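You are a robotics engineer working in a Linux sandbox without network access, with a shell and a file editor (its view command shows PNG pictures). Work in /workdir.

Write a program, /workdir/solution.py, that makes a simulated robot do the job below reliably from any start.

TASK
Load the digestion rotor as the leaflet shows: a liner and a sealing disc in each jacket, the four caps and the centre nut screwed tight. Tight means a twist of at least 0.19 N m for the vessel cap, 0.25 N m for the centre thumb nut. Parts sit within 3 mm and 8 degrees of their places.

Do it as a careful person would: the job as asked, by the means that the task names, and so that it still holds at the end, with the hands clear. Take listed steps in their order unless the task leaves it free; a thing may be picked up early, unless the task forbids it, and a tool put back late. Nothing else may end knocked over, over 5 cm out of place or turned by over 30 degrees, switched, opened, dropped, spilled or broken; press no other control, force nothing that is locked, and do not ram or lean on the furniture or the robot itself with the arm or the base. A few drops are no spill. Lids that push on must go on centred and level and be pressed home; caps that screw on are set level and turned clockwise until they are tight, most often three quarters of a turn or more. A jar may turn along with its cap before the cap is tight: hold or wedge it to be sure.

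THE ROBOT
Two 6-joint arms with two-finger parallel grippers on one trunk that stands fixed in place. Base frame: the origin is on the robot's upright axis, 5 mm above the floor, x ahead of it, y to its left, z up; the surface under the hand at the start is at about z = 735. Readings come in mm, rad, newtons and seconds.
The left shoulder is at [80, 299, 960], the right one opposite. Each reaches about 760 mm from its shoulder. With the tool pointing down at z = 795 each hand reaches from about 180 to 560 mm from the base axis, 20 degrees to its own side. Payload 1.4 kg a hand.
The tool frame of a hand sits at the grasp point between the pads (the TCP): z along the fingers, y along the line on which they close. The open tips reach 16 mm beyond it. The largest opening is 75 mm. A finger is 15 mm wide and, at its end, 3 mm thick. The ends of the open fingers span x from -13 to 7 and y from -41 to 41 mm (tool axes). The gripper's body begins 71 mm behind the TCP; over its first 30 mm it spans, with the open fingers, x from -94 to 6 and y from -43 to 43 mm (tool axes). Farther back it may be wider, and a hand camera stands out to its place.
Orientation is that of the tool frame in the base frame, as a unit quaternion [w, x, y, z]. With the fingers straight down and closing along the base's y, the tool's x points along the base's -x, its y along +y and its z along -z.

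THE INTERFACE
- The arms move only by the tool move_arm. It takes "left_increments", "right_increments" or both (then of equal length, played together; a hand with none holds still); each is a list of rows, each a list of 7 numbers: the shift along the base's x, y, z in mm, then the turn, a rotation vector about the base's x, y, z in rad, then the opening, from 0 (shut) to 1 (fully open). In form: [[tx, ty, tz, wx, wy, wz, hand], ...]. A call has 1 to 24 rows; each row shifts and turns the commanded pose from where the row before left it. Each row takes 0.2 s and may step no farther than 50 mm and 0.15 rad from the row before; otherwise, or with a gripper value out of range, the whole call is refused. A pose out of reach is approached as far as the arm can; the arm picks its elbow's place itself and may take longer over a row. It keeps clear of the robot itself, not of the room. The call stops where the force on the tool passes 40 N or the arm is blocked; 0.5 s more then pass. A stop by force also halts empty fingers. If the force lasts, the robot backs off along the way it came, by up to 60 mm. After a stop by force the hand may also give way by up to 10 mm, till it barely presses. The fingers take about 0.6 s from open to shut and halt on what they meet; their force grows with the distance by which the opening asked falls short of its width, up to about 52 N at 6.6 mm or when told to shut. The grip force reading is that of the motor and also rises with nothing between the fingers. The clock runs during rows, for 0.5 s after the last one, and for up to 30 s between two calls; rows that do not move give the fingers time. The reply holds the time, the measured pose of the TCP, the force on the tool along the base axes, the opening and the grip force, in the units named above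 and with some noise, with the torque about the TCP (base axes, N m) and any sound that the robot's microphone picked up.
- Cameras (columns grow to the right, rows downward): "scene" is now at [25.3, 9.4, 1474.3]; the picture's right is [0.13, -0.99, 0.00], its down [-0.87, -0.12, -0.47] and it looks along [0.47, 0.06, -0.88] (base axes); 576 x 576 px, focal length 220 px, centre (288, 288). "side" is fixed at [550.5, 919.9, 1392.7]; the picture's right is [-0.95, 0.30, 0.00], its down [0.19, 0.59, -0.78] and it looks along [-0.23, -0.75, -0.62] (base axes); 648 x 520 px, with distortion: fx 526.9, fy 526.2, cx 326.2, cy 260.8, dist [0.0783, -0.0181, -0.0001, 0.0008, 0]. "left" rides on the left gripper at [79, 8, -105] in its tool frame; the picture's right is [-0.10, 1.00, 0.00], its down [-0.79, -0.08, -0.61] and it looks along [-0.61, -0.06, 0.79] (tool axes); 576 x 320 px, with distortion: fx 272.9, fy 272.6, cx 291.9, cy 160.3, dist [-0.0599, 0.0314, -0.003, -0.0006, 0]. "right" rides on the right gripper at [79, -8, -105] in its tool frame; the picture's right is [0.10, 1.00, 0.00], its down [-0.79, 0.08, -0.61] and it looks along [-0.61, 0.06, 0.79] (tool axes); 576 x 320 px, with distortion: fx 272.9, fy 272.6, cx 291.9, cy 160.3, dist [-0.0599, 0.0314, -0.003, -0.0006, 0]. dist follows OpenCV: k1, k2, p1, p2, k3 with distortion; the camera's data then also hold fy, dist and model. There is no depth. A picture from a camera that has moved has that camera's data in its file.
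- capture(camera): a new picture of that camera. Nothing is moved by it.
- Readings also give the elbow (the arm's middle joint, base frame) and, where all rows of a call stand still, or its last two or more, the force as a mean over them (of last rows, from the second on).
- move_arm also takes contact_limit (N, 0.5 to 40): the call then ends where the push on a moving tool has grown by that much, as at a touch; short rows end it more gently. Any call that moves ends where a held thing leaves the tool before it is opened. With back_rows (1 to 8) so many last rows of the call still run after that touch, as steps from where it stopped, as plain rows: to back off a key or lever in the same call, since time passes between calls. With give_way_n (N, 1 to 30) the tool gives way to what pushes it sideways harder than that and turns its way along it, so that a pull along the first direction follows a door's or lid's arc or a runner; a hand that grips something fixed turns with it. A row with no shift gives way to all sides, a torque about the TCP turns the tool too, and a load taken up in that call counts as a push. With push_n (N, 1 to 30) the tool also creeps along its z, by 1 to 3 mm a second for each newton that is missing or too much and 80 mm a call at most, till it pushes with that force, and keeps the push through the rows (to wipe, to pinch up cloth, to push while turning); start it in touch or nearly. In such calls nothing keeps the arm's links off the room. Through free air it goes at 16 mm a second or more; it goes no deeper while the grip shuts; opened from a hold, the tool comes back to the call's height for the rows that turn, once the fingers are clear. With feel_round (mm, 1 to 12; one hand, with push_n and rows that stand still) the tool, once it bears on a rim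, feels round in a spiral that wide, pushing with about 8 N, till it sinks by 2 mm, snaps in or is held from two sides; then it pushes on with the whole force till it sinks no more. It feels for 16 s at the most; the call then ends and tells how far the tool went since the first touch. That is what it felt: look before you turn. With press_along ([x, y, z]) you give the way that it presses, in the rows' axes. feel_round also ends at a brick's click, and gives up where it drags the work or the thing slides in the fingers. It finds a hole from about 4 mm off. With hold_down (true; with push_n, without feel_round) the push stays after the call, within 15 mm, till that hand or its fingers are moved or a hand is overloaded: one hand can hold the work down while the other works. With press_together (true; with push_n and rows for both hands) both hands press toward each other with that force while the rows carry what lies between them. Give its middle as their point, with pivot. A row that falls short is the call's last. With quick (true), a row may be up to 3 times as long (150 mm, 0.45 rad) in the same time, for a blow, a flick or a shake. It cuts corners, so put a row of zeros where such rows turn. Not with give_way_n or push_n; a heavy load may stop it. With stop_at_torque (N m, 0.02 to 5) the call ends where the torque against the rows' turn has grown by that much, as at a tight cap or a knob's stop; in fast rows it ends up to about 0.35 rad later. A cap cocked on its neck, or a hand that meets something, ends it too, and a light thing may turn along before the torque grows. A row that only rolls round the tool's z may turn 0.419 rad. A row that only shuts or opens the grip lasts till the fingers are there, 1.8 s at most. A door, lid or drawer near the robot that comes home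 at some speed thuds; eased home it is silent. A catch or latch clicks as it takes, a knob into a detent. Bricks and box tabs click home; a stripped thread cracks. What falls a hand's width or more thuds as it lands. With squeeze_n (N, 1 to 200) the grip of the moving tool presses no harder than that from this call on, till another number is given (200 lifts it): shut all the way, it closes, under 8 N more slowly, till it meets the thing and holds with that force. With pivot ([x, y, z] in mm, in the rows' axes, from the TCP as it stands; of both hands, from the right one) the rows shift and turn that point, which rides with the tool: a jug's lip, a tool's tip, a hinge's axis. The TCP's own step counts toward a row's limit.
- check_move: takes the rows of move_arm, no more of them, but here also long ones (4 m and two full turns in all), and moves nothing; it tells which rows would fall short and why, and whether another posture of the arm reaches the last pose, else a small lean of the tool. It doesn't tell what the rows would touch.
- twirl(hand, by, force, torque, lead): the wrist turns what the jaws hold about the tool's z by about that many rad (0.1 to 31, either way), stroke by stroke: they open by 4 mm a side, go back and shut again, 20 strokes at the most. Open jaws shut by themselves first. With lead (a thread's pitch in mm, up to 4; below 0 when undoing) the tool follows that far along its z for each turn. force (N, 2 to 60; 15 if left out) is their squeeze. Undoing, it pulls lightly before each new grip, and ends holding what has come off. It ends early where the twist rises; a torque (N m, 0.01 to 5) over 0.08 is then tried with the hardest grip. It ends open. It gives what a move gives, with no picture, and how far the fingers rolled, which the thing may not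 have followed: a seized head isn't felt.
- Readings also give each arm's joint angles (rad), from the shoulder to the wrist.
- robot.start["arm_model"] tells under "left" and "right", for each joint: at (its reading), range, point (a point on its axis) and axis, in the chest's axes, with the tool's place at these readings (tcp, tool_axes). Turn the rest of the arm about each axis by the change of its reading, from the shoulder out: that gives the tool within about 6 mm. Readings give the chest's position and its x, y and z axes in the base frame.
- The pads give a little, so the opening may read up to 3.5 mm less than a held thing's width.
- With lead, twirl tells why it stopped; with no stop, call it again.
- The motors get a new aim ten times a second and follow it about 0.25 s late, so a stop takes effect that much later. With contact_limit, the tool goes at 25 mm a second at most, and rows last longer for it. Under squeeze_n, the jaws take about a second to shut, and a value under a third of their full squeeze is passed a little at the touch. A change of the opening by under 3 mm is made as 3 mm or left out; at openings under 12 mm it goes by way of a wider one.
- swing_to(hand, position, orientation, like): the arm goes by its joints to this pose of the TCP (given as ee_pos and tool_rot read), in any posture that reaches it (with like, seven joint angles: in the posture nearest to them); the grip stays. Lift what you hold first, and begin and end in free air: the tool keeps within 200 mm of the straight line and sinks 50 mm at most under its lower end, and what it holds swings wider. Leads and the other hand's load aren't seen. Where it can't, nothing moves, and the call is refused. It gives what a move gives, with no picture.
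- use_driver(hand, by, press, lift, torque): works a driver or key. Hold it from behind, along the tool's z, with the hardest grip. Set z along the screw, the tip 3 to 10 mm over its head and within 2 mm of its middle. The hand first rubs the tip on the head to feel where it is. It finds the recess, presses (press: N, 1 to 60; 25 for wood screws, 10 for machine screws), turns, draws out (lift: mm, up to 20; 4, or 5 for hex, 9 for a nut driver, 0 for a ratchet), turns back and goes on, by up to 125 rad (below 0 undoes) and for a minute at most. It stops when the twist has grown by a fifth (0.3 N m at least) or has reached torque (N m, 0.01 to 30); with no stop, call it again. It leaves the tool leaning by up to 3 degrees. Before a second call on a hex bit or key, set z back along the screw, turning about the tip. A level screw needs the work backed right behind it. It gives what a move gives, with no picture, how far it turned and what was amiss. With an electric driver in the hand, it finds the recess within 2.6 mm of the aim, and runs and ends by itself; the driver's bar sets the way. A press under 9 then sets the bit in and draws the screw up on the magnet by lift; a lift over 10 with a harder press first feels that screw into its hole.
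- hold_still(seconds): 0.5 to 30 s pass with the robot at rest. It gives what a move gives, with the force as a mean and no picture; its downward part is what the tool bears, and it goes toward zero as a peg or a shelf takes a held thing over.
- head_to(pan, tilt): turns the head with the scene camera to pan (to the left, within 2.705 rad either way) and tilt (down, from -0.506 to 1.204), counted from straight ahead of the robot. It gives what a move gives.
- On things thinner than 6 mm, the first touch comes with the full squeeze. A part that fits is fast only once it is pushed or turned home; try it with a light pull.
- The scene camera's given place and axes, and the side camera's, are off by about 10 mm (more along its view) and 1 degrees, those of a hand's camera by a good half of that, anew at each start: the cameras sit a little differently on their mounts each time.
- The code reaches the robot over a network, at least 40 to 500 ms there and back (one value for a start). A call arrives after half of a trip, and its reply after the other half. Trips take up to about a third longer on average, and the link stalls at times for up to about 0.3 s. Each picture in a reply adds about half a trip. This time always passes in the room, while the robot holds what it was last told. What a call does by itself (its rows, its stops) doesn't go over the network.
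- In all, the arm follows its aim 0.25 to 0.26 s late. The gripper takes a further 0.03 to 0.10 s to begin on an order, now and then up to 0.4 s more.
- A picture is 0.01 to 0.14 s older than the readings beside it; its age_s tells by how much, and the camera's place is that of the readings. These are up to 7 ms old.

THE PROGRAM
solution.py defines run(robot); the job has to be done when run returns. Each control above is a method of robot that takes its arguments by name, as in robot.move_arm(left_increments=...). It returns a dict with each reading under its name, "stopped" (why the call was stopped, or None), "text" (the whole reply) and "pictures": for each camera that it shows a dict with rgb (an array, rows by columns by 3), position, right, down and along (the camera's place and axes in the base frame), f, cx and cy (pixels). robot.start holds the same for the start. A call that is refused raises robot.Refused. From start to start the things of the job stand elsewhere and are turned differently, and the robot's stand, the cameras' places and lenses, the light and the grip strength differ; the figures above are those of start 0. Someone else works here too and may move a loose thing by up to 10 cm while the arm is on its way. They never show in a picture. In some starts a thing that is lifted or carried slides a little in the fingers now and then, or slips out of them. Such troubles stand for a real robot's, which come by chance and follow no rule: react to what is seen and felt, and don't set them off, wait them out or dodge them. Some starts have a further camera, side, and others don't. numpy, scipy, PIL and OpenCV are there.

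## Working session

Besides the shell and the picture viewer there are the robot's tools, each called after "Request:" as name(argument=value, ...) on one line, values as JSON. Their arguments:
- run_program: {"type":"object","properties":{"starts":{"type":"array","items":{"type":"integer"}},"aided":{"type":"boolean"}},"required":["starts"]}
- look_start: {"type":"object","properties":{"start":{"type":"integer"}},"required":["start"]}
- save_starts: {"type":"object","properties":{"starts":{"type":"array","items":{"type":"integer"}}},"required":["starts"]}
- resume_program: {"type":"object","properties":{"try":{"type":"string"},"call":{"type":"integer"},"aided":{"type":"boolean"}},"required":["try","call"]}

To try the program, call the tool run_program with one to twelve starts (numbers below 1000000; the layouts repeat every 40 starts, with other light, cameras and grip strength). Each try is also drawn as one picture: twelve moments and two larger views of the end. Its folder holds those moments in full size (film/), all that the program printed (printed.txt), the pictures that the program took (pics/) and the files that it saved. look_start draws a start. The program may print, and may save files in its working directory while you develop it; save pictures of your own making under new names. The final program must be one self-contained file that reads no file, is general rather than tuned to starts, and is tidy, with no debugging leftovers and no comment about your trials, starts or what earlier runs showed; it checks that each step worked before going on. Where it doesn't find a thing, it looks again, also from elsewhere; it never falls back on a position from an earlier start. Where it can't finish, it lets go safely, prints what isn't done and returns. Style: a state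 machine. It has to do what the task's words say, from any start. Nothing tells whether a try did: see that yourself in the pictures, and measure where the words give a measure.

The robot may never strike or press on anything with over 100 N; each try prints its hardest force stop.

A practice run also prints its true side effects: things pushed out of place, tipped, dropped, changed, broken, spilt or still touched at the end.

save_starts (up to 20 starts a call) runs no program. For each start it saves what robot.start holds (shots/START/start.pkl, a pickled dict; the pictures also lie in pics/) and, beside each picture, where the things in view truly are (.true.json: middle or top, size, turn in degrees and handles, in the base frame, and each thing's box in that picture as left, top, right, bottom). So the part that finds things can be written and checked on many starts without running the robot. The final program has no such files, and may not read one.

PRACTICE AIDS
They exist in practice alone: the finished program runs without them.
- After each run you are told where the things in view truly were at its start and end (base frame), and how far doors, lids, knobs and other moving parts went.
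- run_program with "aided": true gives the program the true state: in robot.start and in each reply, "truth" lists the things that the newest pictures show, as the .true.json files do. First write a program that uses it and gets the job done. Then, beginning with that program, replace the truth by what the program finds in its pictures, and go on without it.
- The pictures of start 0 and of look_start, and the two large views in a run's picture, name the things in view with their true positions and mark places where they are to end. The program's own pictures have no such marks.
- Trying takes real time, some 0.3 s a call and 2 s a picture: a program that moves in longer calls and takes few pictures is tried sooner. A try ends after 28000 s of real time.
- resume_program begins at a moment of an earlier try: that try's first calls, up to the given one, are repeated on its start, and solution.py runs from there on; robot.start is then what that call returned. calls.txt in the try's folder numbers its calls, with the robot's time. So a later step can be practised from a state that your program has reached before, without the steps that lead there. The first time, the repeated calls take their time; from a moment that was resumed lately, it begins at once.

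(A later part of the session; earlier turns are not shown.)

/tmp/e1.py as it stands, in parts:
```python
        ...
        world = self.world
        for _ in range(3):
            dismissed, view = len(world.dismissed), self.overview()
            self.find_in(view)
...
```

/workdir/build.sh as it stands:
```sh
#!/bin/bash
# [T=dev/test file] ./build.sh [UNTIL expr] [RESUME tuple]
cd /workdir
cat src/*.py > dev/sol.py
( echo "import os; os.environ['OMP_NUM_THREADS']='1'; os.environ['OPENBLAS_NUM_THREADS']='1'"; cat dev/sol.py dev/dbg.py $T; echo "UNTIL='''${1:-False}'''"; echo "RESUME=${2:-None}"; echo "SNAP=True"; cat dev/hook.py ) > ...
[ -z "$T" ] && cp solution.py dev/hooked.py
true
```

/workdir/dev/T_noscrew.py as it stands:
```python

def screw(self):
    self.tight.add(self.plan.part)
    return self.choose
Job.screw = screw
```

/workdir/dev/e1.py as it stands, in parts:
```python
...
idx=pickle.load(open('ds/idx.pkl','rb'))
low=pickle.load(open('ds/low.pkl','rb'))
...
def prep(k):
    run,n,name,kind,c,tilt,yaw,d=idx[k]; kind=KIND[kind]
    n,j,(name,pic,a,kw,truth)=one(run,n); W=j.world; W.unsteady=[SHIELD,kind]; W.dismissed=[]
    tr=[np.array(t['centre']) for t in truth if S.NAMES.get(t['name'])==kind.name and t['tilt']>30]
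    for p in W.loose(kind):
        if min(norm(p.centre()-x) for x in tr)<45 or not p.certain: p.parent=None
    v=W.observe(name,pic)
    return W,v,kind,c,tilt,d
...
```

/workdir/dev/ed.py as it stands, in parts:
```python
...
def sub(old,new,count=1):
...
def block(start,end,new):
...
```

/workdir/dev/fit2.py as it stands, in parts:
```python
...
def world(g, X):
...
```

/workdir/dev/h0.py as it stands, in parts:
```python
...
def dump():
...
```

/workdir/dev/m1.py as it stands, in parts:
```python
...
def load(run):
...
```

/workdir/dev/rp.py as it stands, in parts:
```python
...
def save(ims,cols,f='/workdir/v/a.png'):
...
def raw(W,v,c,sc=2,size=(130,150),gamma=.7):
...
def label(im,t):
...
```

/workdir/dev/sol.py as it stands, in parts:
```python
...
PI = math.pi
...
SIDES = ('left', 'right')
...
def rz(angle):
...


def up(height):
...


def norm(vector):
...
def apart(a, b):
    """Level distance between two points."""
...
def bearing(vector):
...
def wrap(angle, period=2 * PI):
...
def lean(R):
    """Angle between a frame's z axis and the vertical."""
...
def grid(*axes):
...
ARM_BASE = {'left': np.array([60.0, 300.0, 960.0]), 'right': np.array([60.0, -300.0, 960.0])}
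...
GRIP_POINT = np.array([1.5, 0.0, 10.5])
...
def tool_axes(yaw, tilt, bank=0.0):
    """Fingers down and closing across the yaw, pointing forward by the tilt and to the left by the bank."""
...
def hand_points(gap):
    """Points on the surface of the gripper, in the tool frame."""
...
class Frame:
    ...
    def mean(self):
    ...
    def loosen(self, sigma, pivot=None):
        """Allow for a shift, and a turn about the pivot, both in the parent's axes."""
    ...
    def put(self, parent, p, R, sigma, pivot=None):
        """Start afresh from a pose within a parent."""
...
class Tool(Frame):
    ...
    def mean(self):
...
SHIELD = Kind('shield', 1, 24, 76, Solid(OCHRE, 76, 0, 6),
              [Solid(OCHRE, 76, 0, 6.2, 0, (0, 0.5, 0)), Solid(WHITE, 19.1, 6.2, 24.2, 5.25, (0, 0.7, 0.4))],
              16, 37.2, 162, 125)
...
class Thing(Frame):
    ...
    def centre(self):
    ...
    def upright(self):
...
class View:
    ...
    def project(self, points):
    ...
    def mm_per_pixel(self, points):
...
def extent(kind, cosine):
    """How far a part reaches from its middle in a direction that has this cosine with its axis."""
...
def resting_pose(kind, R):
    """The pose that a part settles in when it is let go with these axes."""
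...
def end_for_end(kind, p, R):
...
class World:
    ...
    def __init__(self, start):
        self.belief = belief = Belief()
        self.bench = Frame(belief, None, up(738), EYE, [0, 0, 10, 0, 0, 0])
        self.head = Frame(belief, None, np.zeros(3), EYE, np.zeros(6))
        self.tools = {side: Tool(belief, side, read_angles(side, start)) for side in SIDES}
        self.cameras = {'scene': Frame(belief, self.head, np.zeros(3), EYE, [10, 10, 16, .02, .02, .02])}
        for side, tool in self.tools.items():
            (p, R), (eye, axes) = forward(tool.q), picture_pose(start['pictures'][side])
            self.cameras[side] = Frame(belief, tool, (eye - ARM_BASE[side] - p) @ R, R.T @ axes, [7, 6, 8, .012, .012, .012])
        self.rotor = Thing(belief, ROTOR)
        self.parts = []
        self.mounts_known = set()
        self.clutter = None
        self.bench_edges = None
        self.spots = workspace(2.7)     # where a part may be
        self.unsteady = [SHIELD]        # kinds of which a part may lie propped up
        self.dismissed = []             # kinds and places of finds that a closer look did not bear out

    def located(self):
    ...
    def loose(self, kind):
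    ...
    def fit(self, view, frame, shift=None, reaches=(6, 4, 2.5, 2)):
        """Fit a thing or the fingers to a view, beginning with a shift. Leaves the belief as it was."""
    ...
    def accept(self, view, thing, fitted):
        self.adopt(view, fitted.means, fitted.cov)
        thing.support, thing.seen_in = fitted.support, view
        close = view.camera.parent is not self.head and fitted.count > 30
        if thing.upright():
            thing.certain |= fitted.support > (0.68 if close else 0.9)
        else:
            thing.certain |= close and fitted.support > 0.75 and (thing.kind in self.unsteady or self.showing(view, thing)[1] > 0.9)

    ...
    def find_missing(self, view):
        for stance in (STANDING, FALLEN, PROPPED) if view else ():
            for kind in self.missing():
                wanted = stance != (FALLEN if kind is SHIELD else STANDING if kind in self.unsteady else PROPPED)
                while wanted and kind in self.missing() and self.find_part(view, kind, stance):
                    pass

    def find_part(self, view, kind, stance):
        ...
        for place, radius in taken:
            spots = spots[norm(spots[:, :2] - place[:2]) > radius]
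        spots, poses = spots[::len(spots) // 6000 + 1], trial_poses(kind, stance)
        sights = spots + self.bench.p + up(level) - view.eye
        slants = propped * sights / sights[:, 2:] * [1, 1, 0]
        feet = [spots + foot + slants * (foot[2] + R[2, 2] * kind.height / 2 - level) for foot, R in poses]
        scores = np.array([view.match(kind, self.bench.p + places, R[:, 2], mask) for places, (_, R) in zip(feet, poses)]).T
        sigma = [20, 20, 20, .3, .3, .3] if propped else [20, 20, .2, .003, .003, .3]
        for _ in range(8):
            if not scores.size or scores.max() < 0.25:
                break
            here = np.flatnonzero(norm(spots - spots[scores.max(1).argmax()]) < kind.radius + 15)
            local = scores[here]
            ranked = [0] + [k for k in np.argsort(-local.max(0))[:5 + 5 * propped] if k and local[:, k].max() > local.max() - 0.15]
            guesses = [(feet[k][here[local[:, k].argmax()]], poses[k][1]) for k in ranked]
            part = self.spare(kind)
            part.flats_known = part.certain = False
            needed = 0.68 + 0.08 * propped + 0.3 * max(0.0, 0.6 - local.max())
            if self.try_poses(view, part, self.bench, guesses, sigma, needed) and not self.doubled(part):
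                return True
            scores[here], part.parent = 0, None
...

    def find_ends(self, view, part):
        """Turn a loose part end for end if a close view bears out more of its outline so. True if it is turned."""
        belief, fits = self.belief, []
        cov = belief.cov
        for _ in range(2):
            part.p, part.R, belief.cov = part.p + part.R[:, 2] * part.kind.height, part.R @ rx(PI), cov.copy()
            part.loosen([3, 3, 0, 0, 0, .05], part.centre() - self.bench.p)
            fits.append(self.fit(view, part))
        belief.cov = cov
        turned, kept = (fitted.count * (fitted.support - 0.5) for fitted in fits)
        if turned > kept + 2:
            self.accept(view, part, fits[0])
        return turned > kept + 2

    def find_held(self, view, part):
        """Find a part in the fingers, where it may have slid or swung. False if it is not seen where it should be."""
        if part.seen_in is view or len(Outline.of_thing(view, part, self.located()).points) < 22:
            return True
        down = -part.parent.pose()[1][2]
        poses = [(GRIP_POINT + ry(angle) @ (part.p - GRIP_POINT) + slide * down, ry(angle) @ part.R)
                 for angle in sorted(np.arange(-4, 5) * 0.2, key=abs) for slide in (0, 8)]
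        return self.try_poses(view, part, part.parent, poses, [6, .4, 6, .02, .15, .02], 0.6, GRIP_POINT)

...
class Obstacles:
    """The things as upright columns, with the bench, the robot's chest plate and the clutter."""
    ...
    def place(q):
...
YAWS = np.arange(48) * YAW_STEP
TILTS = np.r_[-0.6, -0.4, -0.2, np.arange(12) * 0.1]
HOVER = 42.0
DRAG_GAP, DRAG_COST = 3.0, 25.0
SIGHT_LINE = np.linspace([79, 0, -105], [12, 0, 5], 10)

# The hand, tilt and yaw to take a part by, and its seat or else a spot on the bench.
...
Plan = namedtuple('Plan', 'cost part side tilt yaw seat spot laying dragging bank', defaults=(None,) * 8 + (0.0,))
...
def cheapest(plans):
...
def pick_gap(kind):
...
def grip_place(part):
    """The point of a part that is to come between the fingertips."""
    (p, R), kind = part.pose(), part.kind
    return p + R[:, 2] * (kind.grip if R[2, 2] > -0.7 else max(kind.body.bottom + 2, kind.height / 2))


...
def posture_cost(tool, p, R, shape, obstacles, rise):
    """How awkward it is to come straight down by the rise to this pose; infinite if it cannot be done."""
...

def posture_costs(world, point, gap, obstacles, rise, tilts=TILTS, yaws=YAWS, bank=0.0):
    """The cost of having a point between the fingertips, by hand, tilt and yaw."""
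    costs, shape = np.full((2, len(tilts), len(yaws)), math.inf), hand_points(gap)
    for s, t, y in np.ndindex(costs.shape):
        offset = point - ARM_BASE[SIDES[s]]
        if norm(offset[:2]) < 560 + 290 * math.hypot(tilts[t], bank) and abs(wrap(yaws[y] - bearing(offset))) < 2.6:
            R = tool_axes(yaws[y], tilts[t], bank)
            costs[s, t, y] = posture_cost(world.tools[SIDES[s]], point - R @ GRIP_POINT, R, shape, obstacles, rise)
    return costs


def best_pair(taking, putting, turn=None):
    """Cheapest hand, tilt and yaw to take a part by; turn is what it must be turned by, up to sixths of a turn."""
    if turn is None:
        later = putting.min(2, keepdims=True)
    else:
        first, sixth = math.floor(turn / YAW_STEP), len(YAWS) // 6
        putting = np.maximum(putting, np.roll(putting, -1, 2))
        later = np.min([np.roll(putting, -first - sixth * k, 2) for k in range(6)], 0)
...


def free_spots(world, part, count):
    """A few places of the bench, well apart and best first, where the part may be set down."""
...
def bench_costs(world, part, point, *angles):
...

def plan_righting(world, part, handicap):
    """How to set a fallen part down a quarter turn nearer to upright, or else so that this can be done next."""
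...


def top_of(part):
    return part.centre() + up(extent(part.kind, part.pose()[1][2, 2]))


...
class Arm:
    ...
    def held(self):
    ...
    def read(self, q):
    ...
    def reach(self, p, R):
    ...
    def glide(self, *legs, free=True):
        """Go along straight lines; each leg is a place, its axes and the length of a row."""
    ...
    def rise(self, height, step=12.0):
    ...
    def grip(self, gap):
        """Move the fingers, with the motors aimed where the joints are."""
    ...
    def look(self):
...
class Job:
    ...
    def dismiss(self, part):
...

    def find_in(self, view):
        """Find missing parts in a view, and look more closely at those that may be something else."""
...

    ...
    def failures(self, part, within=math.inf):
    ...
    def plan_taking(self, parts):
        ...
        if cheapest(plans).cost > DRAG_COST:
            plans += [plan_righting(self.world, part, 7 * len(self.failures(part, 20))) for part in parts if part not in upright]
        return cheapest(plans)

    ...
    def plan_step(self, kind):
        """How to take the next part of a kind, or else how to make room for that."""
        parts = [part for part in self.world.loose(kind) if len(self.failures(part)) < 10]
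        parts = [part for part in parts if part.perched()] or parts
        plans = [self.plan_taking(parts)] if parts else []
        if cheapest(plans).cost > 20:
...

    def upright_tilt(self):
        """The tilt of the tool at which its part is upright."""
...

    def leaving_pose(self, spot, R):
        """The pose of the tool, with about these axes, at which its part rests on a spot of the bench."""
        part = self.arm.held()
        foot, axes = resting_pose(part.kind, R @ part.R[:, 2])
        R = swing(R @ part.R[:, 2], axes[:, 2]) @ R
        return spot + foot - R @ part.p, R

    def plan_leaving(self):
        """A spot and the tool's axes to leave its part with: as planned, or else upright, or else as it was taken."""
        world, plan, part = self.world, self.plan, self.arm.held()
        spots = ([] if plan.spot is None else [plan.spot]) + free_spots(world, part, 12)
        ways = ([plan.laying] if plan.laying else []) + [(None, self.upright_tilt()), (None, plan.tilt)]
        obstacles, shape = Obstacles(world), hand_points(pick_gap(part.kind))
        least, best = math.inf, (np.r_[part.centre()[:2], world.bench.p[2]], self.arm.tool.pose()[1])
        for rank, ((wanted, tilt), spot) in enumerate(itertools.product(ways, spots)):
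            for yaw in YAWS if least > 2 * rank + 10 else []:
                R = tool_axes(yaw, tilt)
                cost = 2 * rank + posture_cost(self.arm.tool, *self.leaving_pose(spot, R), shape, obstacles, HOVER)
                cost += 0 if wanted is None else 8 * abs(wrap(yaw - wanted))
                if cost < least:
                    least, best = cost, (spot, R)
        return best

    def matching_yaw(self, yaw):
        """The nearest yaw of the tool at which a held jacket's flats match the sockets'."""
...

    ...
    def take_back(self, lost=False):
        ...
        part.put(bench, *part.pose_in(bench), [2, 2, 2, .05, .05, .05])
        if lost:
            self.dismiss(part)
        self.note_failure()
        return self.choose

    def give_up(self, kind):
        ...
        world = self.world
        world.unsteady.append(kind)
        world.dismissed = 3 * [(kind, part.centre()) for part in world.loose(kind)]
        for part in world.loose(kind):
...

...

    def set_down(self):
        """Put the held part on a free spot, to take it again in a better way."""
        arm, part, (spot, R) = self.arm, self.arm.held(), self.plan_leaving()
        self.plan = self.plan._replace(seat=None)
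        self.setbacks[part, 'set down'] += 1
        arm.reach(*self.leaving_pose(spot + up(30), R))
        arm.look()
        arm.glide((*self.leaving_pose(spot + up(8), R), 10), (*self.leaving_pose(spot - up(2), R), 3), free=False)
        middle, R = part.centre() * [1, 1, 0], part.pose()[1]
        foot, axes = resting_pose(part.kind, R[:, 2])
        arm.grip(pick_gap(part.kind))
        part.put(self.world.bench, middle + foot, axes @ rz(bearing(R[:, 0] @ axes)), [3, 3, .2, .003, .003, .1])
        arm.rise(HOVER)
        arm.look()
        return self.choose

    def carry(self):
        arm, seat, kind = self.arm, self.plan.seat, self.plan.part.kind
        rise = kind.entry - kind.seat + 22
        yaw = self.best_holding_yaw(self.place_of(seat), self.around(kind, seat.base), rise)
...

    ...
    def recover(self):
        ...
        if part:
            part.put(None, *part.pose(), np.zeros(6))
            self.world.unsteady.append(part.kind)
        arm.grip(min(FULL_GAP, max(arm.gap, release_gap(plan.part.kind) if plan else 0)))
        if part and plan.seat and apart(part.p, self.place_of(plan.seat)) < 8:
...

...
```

```bash
cd /workdir/dev; python - <<'E'
from ed import *
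sub("""        self.unsteady = [SHIELD]        # kinds of which a part may lie propped up
""","""        self.falls = {}                 # for the name of a kind, where a part of it may last have fallen
""")
sub("thing.kind in self.unsteady or","thing.kind.name in self.falls or")
sub("STANDING if kind in self.unsteady else","STANDING if kind.name in self.falls else")
sub("""        world.unsteady.append(kind)
""","""        world.falls.setdefault(kind.name, world.rotor.p)
""")
sub("self.world.unsteady.append(part.kind)","self.world.falls[part.kind.name] = part.p")
sub("""        for _ in range(8):
            if not scores.size or scores.max() < 0.25:
                break
            here = np.flatnonzero(norm(spots - spots[scores.max(1).argmax()]) < kind.radius + 15)
""","""        remote = norm((spots - self.falls.get(kind.name, spots))[:, :2]) / 800
        for _ in range(8):
            if not scores.size or scores.max() < 0.25:
                break
            likeliest = np.argmax(np.where(scores.max(1) < 0.25, -math.inf, scores.max(1) - remote))
            here = np.flatnonzero(norm(spots - spots[likeliest]) < kind.radius + 15)
""")
sub("""        for _ in range(3):
            dismissed, view""","""        for _ in range(6):
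            dismissed, view""")
s=open('e1.py').read().replace("W.unsteady=[SHIELD,kind]","W.falls={kind.name:c+[60,60,0]}")
open('e1.py','w').write(s)
E
cd ..; ./build.sh; cd dev; cat > e3.py <<'E'
# both ends' fits for each hand view
from e1 import *
from multiprocessing import Pool
def job(k):
    W,v,kind,c,tilt,d=prep(k); before=W.located()
    miss=W.missing; W.missing=lambda:[x for x in miss() if x is kind]
    W.find_missing(v); good=[p for p in W.located() if p not in before and norm(p.centre()-c)<30]
    if not good: return None
    part=good[0]; B=W.belief; cov=B.cov; out=[]; p0,R0=part.p,part.R
    for p,R in ((p0,R0),end_for_end(kind,p0,R0)):
        best=None
        for roll in (0,PI/6):
            part.p,part.R,B.cov=p,R@rz(roll),cov.copy(); part.loosen([3,3,0,0,0,.05],part.centre()-W.bench.p)
            f=W.fit(v,part)
            if best is None or f.support>best.support: best=f
        out.append((best.support,best.count))
    part.p,part.R,B.cov=p0,R0,cov
    sc=float(np.clip(v.mm_per_pixel(c)*1.1,0.4,6)); im=raw(W,v,part.centre(),sc,(int(124/sc)//2*2,)*2)[:116,:116].copy()
    u=-(v.project(part.centre()+30*R0[:,2])-v.project(part.centre()))*sc
    cv2.arrowedLine(im,(58,58),(int(58+u[0]),int(58+u[1])),(0,255,255),1,tipLength=.3)
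    return k,kind.name,d,R0[:,2],out,label(im,'%d'%k)
if __name__=='__main__':
    sel=[k for k,i in enumerate(idx) if not low[k] and i[2]!='scene' and i[3]!='sealing disc' and (i[3]!='liner' or k%2)]
    res=[r for r in Pool(2).map(job,sel,4) if r]; pickle.dump(res,open('ds/e3.pkl','wb'))
    save([r[5] for r in res],13)
E
time python e3.py
```

```text
real	1m21.743s
user	2m35.317s
sys	0m0.984s
```

View /workdir/v/a.png

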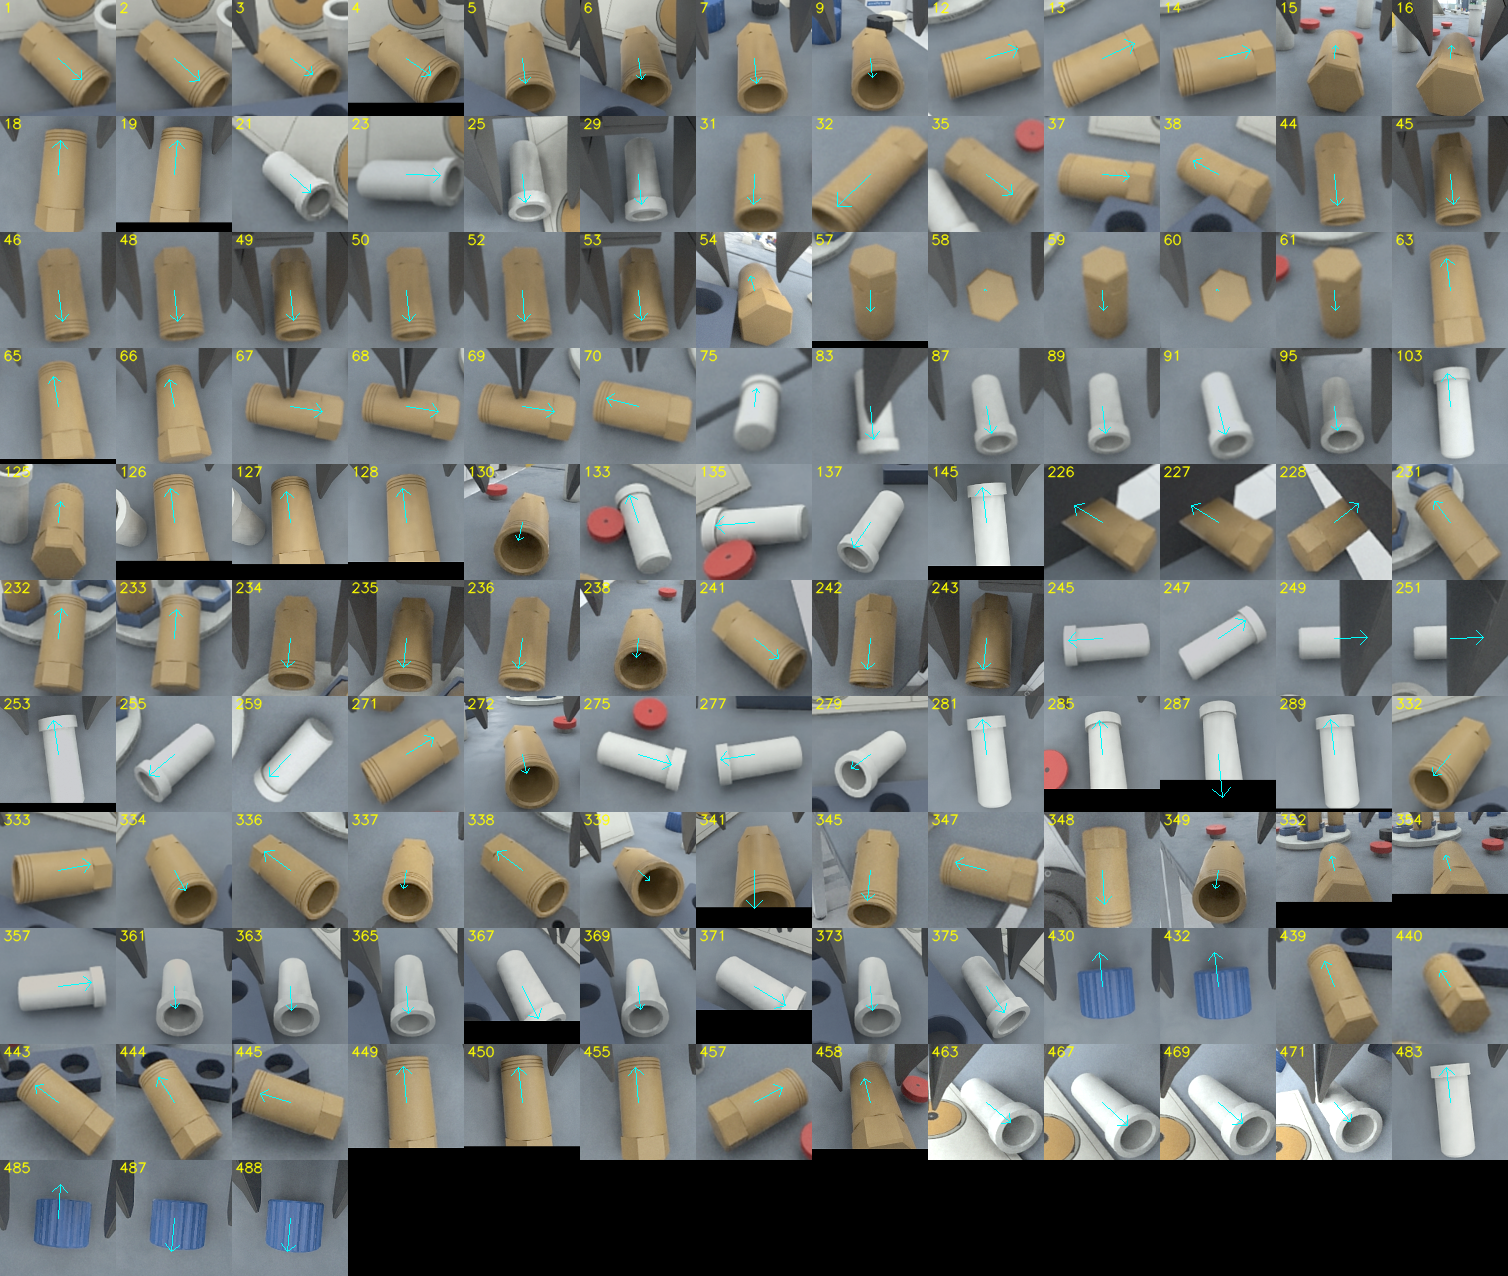

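```bash
cd /workdir/dev; python - <<'E'
import pickle, numpy as np
res=pickle.load(open('ds/e3.pkl','rb')); wrong={12,13,14,37,67,68,69,271,287,333,336,338}
rows=[(r[0],r[1],r[2],*(r[4][::-1] if r[0] in wrong else r[4])) for r in res if r[1]!='cap']
for s0 in (0.5,0.6,0.7,0.8,0.9,None):
    m=[(r[0],(r[3][1]*(r[3][0]-s0)-r[4][1]*(r[4][0]-s0)) if s0 else 70*(r[3][0]-r[4][0])) for r in rows if r[2]<220]
    print(s0,len(m),'neg',[(k,round(x)) for k,x in m if x<-2],'undecided',[k for k,x in m if -2<=x<=2])
print([(r[0],r[3:]) for r in rows if r[0] in(63,65,66,18,19,126,128,449,58)])
print([(r[0],r[4]) for r in res if r[1]=='cap'])
E
```

```text
0.5 74 neg [(287, -10)] undecided [128, 449]
0.6 74 neg [(287, -10)] undecided [128, 449]
0.7 74 neg [(287, -11)] undecided [128, 449]
0.8 74 neg [(287, -11)] undecided [4, 128]
0.9 74 neg [(287, -12)] undecided [4, 128, 242, 243]
None 74 neg [(287, -20)] undecided [128]
[(18, ((0.9305124078276786, 71), (0.707717959382919, 73))), (19, ((0.953376500499021, 49), (0.779610951475518, 56))), (58, ((0.8480930409192242, 37), (0.24695477748315164, 76))), (63, ((0.9689530968969486, 76), (0.7565651905954766, 86))), (65, ((0.9486330146692667, 53), (0.7517232442688445, 57))), (66, ((0.7942363476798731, 70), (0.5242532456297615, 94))), (126, ((0.9706719679510123, 44), (0.8714093955579075, 49))), (128, ((0.9921446184540489, 47), (0.9651331667496402, 48))), (449, ((0.9922718403505024, 42), (0.9220925592452512, 49)))]
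[(430, [(0.9320167565290268, 58), (0.9216390800607074, 60)]), (432, [(0.9828580185110404, 54), (0.8685497769636176, 69)]), (485, [(1.0, 50), (1.0, 50)]), (487, [(1.0, 62), (0.9898679576550565, 72)]), (488, [(0.9965223454188341, 61), (0.976715641628088, 74)])]
```

```bash
cd /workdir/dev; python - <<'E'
from ed import *
block("    def find_ends(self","    def find_held(",'''    def find_ends(self, view, part):
        """Turn a loose part end for end if a close view bears out more of its outline so. True if it is turned."""
        belief, pose, fits = self.belief, part.mean(), []
        cov, lying = belief.cov, abs(part.R[2, 2]) < 0.7
        for (p, R), step in itertools.product((pose, end_for_end(part.kind, *pose)), (-1, 0, 1)):
            part.p, part.R = (p + 0.06 * step * part.kind.height * R[:, 2], R) if lying else (p, R @ rz(step * PI / 9))
            belief.cov = cov.copy()
            part.loosen([3, 3, 0, 0, 0, .05], part.centre() - self.bench.p)
            fits.append(self.fit(view, part))
        (part.p, part.R), belief.cov = pose, cov
        best = np.argmax([fitted.count * (fitted.support - 0.75) - 2 * (rank > 2) for rank, fitted in enumerate(fits)])
        if best > 2:
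            self.accept(view, part, fits[best])
        return best > 2

''')
sub("max(kind.body.bottom + 2, kind.height / 2))","max(kind.body.bottom + 0.5, kind.height / 2))")
block("def posture_costs(world","def best_pair(",'''def posture_costs(world, place, gap, obstacles, rise, tilts=TILTS, yaws=YAWS, bank=0.0, ahead=0.0):
    """The cost of having a place, or a point so far ahead of it, between the fingertips, by hand, tilt and yaw."""
    costs, shape = np.full((2, len(tilts), len(yaws)), math.inf), hand_points(gap)
    for s, t, y in np.ndindex(costs.shape):
        point = place + ahead * rz(yaws[y])[:, 0]
        offset = point - ARM_BASE[SIDES[s]]
        if norm(offset[:2]) < 560 + 290 * math.hypot(tilts[t], bank) and abs(wrap(yaws[y] - bearing(offset))) < 2.6:
            R = tool_axes(yaws[y], tilts[t], bank)
            costs[s, t, y] = posture_cost(world.tools[SIDES[s]], point - R @ GRIP_POINT, R, shape, obstacles, rise)
    return costs


''')
block("def plan_righting(world","def top_of(",'''def plan_righting(world, part, handicap, laid):
    """How to stand a fallen part up, or else how to lay it so that this can be done next; it has been laid so often."""
    kind, R, step = part.kind, part.pose()[1], PI / 32
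    tilts, yaws, inverted = np.arange(-11, 14) * step, YAWS[::2], R[2, 2] < -0.7
    first_yaws = yaws if inverted else bearing(R[:, 2]) + np.array([0, PI])
    banks = np.zeros(1) if inverted else np.arange(-4, 5) * 0.12
    taking = np.array([bench_costs(world, part, grip_place(part), tilts, first_yaws, bank) + 25 * bank ** 2 for bank in banks])
    banks, taking, plans = banks[taking.argmin(0)], taking.min(0) + handicap, []
    lowering = lean(R) - (PI / 2 if inverted else kind.lying)

    def after(costs, turn):
        """The costs of letting go when the tool has been tilted on by about this much, by the tilt that it began with."""
        costs = np.concatenate([costs, costs + math.inf], 1)
        return np.min([np.roll(costs, -round((turn + slack) / step), 1) + SLACK_COST * abs(slack) for slack in SLACKS], 0)

    for spot in free_spots(world, part, 5):
        # The sense is 1 where the part's top points ahead of the hand, and -1 where it points back.
        standing = bench_costs(world, part, spot + up(kind.grip), tilts, yaws).min(2, keepdims=True)
        flat = {sense: bench_costs(world, part, spot + up(kind.radius), tilts, yaws, 0, sense * (kind.grip - kind.height / 2))
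                for sense in (1, -1)}
        again = {sense: (flat[sense] + after(standing, sense * kind.lying)).min((0, 1)) for sense in flat}
        detour = 4 + laid * (3 + 2 * (apart(spot, part.centre()) < 60))
        for way, sense in enumerate(flat):
            raising = after(standing, sense * lean(R))
            laying = after(flat[sense], sense * lowering) + np.minimum(again[sense], np.roll(again[-sense], len(yaws) // 2))
            for s, t, y in np.argwhere(taking < math.inf):
                if inverted or y == way:
                    plan = Plan(taking[s, t, y], part, SIDES[s], tilts[t], first_yaws[y], None, spot, bank=banks[s, t, y])
                    plans += [plan._replace(cost=plan.cost + raising[s, t, 0]),
                              plan._replace(cost=plan.cost + laying[s, t].min() + detour,
                                            laying=(yaws[laying[s, t].argmin()], tilts[t] + sense * lowering))]
    return cheapest(plans)


''')
sub("""DRAG_GAP, DRAG_COST = 3.0, 25.0
""","""DRAG_GAP, DRAG_COST = 3.0, 25.0
SLACKS, SLACK_COST = (0, -0.1, 0.1, -0.2, 0.2), 25.0    # a part let go this far off its resting lean settles by itself
""")
sub("""            plans += [plan_righting(self.world, part, 7 * len(self.failures(part, 20))) for part in parts if part not in upright]
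""","""            plans += [plan_righting(self.world, part, 7 * len(self.failures(part, 20)), self.setbacks[part, 'laid'])
                      for part in parts if part not in upright]
""")
sub("""        parts = [part for part in self.world.loose(kind) if len(self.failures(part)) < 10]
""","""        parts = [part for part in self.world.loose(kind)
                 if len(self.failures(part)) < 10 and self.setbacks[part, 'set down'] < 25]
""")
block("    def leaving_pose(self","    def matching_yaw(",'''    def leaving_pose(self, spot, R):
        """The pose of the tool, with these axes, at which its part touches the bench with its middle over a spot."""
        part = self.arm.held()
        axis = R @ part.R[:, 2]
        return spot + up(extent(part.kind, -axis[2])) - axis * part.kind.height / 2 - R @ part.p, R

    def plan_leaving(self):
        """A spot and the tool's axes to leave its part with: as planned, or else upright, or else as it was taken."""
        world, plan, part = self.world, self.plan, self.arm.held()
        spots = ([] if plan.spot is None else [plan.spot]) + free_spots(world, part, 12)
        ways = ([plan.laying] if plan.laying else []) + [(None, self.upright_tilt()), (None, plan.tilt)]
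        obstacles, shape = Obstacles(world), hand_points(pick_gap(part.kind))
        least, best = math.inf, (np.r_[part.centre()[:2], world.bench.p[2]], self.arm.tool.pose()[1])
        for rank, ((wanted, tilt), spot) in enumerate(itertools.product(ways, spots)):
            for slack, yaw in grid(SLACKS, YAWS) if least > 2 * rank + 10 else []:
                R = tool_axes(yaw, tilt + slack)
                cost = posture_cost(self.arm.tool, *self.leaving_pose(spot, R), shape, obstacles, HOVER)
                cost += 2 * rank + SLACK_COST * abs(slack) + (0 if wanted is None else 8 * abs(wrap(yaw - wanted)))
                if cost < least:
                    least, best = cost, (spot, R)
        return best

''')
block("    def set_down(self):","    def carry(self):",'''    def set_down(self):
        """Put the held part on a free spot, to take it again in a better way."""
        arm, part, (spot, R) = self.arm, self.arm.held(), self.plan_leaving()
        self.plan = self.plan._replace(seat=None)
        self.setbacks[part, 'set down'] += 1
        arm.reach(*self.leaving_pose(spot + up(30), R))
        arm.look()
        arm.glide((*self.leaving_pose(spot + up(8), R), 10), (*self.leaving_pose(spot - up(2), R), 3), free=False)
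        middle, (foot, axes) = part.centre() * [1, 1, 0], resting_pose(part.kind, part.pose()[1])
        arm.grip(pick_gap(part.kind))
        part.put(self.world.bench, middle + foot, axes, [3, 3, .2, .003, .003, .1])
        self.setbacks[part, 'laid'] += not part.upright()
        arm.rise(HOVER)
        view = arm.look()
        if not part.parent or part.seen_in is not view and not part.upright():
            self.lose(part)
        return self.choose

''')
sub("""    def find_in(self, view):""",'''    def lose(self, part):
        """Note that a part has fallen or toppled at about its place."""
        self.world.falls[part.kind.name] = part.centre()
        part.put(None, *part.pose(), np.zeros(6))

    def find_in(self, view):''')
sub("""            part.put(None, *part.pose(), np.zeros(6))
            self.world.falls[part.kind.name] = part.p
""","""            self.lose(part)
""")
sub("""        if lost:
            self.dismiss(part)
""","""        if lost:
            self.lose(part)
""")
E
cd ..; ./build.sh; cd dev; cat > p1.py <<'E'
from e1 import *
def job(k):
    run,n,name,kind,c,tilt,yaw,d=idx[k]
    W,v,kind,c,tilt,d=prep(k); before=W.located()
    miss=W.missing; W.missing=lambda:[x for x in miss() if x is kind]
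    W.find_missing(v); good=[p for p in W.located() if p not in before and norm(p.centre()-c)<30]
    if not good: return '%d none'%k
    p=good[0]; t0=time.process_time(); out='%d %s %s l%d:'%(k,kind.name[-4:],c[:2].astype(int),np.degrees(lean(p.R)))
    for laid in range(4):
        pl=plan_righting(W,p,0,laid)
        if pl.cost==math.inf: out+=' inf'; break
        out+=' [%.1f %s t%.2f%s]'%(pl.cost,pl.side[0],pl.tilt,' lay %.2f'%pl.laying[1] if pl.laying else '')
        if not pl.laying: break
        R=tool_axes(*pl.laying)@tool_axes(pl.yaw,pl.tilt,pl.bank).T@p.R; foot,R=resting_pose(kind,R); p.p,p.R=pl.spot*[1,1,0]+foot,R
    return out+' cpu%.0f'%(time.process_time()-t0)
from multiprocessing import Pool
seen=set(); sel=[]
for k,i in enumerate(idx):
    key=(i[0],i[3],i[5]//20,i[1]//400)
    if not low[k] and i[2]!='scene' and key not in seen: seen.add(key); sel.append(k)
print(*Pool(2).map(job,sel,1),sep='\n')
E
time python p1.py
```

```text
multiprocessing.pool.RemoteTraceback: 
"""
Traceback (most recent call last):
  File "/workdir/dev/p1.py", line 10, in job
    pl=plan_righting(W,p,0,laid)
  File "/workdir/dev/hooked.py", line 1494, in plan_righting
    again = {sense: (flat[sense] + after(standing, sense * kind.lying)).min((0, 1)) for sense in flat}
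                     ~~~~~~~~~~~~^~~~~~~~~~~~~~~~~~~~~~~~~~~~~~~~~~~~~
ValueError: operands could not be broadcast together with shapes (2,25,24) (2,50,1) 
"""

The above exception was the direct cause of the following exception:

Traceback (most recent call last):
  File "/workdir/dev/p1.py", line 21, in <module>
    print(*Pool(2).map(job,sel,1),sep='\n')
           ~~~~~~~~~~~^^^^^^^^^^^
ValueError: operands could not be broadcast together with shapes (2,25,24) (2,50,1) 

real	0m49.178s
user	1m36.022s
sys	0m0.608s
```

```bash
cd /workdir/dev; python - <<'E'
from ed import *
sub("""        costs = np.concatenate([costs, costs + math.inf], 1)
        return np.min([np.roll(costs, -round((turn + slack) / step), 1) + SLACK_COST * abs(slack) for slack in SLACKS], 0)
""","""        costs = np.pad(costs, ((0, 0), (1, 1), (0, 0)), constant_values=math.inf)
        return np.min([costs.take(np.arange(len(tilts)) + 1 + round((turn + slack) / step), 1, mode='clip') +
                       SLACK_COST * abs(slack) for slack in SLACKS], 0)
""")
E
cd ..; ./build.sh; cd dev; time python p1.py
```

```text
1 cket [615 297] l89: inf cpu4
6 cket [615 297] l90: [5.7 l t0.39 lay 0.39] [1.1 l t0.69] cpu7
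21 iner [629 201] l92: [21.7 l t0.39 lay 0.49] [0.1 l t-0.39] cpu9
22 iner [629 201] l88: [19.8 l t0.10 lay 0.11] [0.1 l t-0.49] cpu9
31 cket [284 507] l89: [4.3 l t-0.29 lay -0.29] [0.3 l t0.79] cpu7
57 cket [350 179] l179: [6.2 l t0.98 lay -0.59] [0.6 l t0.69] cpu8
62 iner [312 353] l87: [4.2 l t-0.29 lay -0.29] [0.1 l t0.79] cpu7
67 cket [425 398] l89: [2.0 l t0.59] cpu4
72 none
96 iner [351 189] l87: [3.8 l t0.39] cpu4
105 disc [392 286] l179: [9.4 l t0.79 lay -0.79] [0.1 r t0.79] cpu9
119 disc [652 515] l56: [6.7 l t0.49] cpu4
125 cket [431 203] l89: [9.2 l t-0.10 lay -0.10] [0.2 l t-0.39] cpu10
133 iner [615 -76] l87: inf cpu5
147 disc [395 312] l179: [9.3 l t0.79 lay -0.79] [0.1 l t0.49] cpu10
203 disc [353 338] l179: [9.5 l t0.79 lay -0.79] [0.0 r t0.59] cpu12
224 none
226 cket [171 -73] l90: inf cpu4
231 cket [335  29] l90: [10.6 l t0.69 lay 0.70] [0.1 r t-0.49] cpu8
234 cket [335  29] l69: [9.0 l t0.98 lay 0.63] [0.1 r t-0.49] cpu9
236 cket [298 -65] l90: [0.9 r t0.59] cpu4
245 iner [310 436] l87: [0.2 l t-0.59] cpu4
263 disc [809  20] l179: inf cpu5
267 disc [ 394 -154] l179: [13.9 r t-0.49 lay 1.08] [0.1 r t-0.20] cpu11
271 cket [331 295] l90: [0.3 l t-0.39] cpu4
275 iner [295 131] l87: [4.3 l t0.00 lay 0.00] [0.1 l t-0.49] cpu7
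279 iner [590 246] l65: [1.1 l t0.88] cpu4
296 disc [448 401] l179: [9.3 l t0.79 lay -0.79] [0.1 l t0.49] cpu8
332 cket [540 190] l73: [1.2 l t0.49] cpu4
339 cket [540 190] l74: [1.2 l t0.49] cpu4
341 cket [540 190] l89: [4.5 l t0.69] cpu4
345 cket [296  74] l89: [0.9 r t0.69] cpu3
357 iner [455 421] l87: [1.0 l t0.59] cpu3
379 disc [308  94] l179: [13.9 l t-0.59 lay 0.98] [0.0 l t-0.20] cpu8
387 disc [295  71] l56: [0.0 r t0.69] cpu5
427 none
430 cap [323 196] l89: [0.2 l t-0.69] cpu4
439 cket [640 339] l89: [7.4 l t0.88 lay 0.88] [0.3 r t-0.39] cpu7
443 cket [619 167] l89: [8.7 l t0.39 lay 0.39] [0.2 l t-0.49] cpu6
460 iner [772 113] l87: inf cpu3
466 none
482 iner [290 367] l87: [0.0 l t-0.59] cpu4
485 cap [ 430 -238] l89: [1.1 r t-0.69] cpu5
real	2m25.139s
user	4m41.291s
sys	0m0.938s
```

```bash
cd /workdir; rm runs/036*/snaps.pkl runs/035*/snaps.pkl; rm -rf runs/03[0-5]*/pics; T="dev/T_drop.py dev/T_noscrew.py" ./build.sh "len(self.tight)==4 or spy.n>1300"
```

```text
(no output)
```

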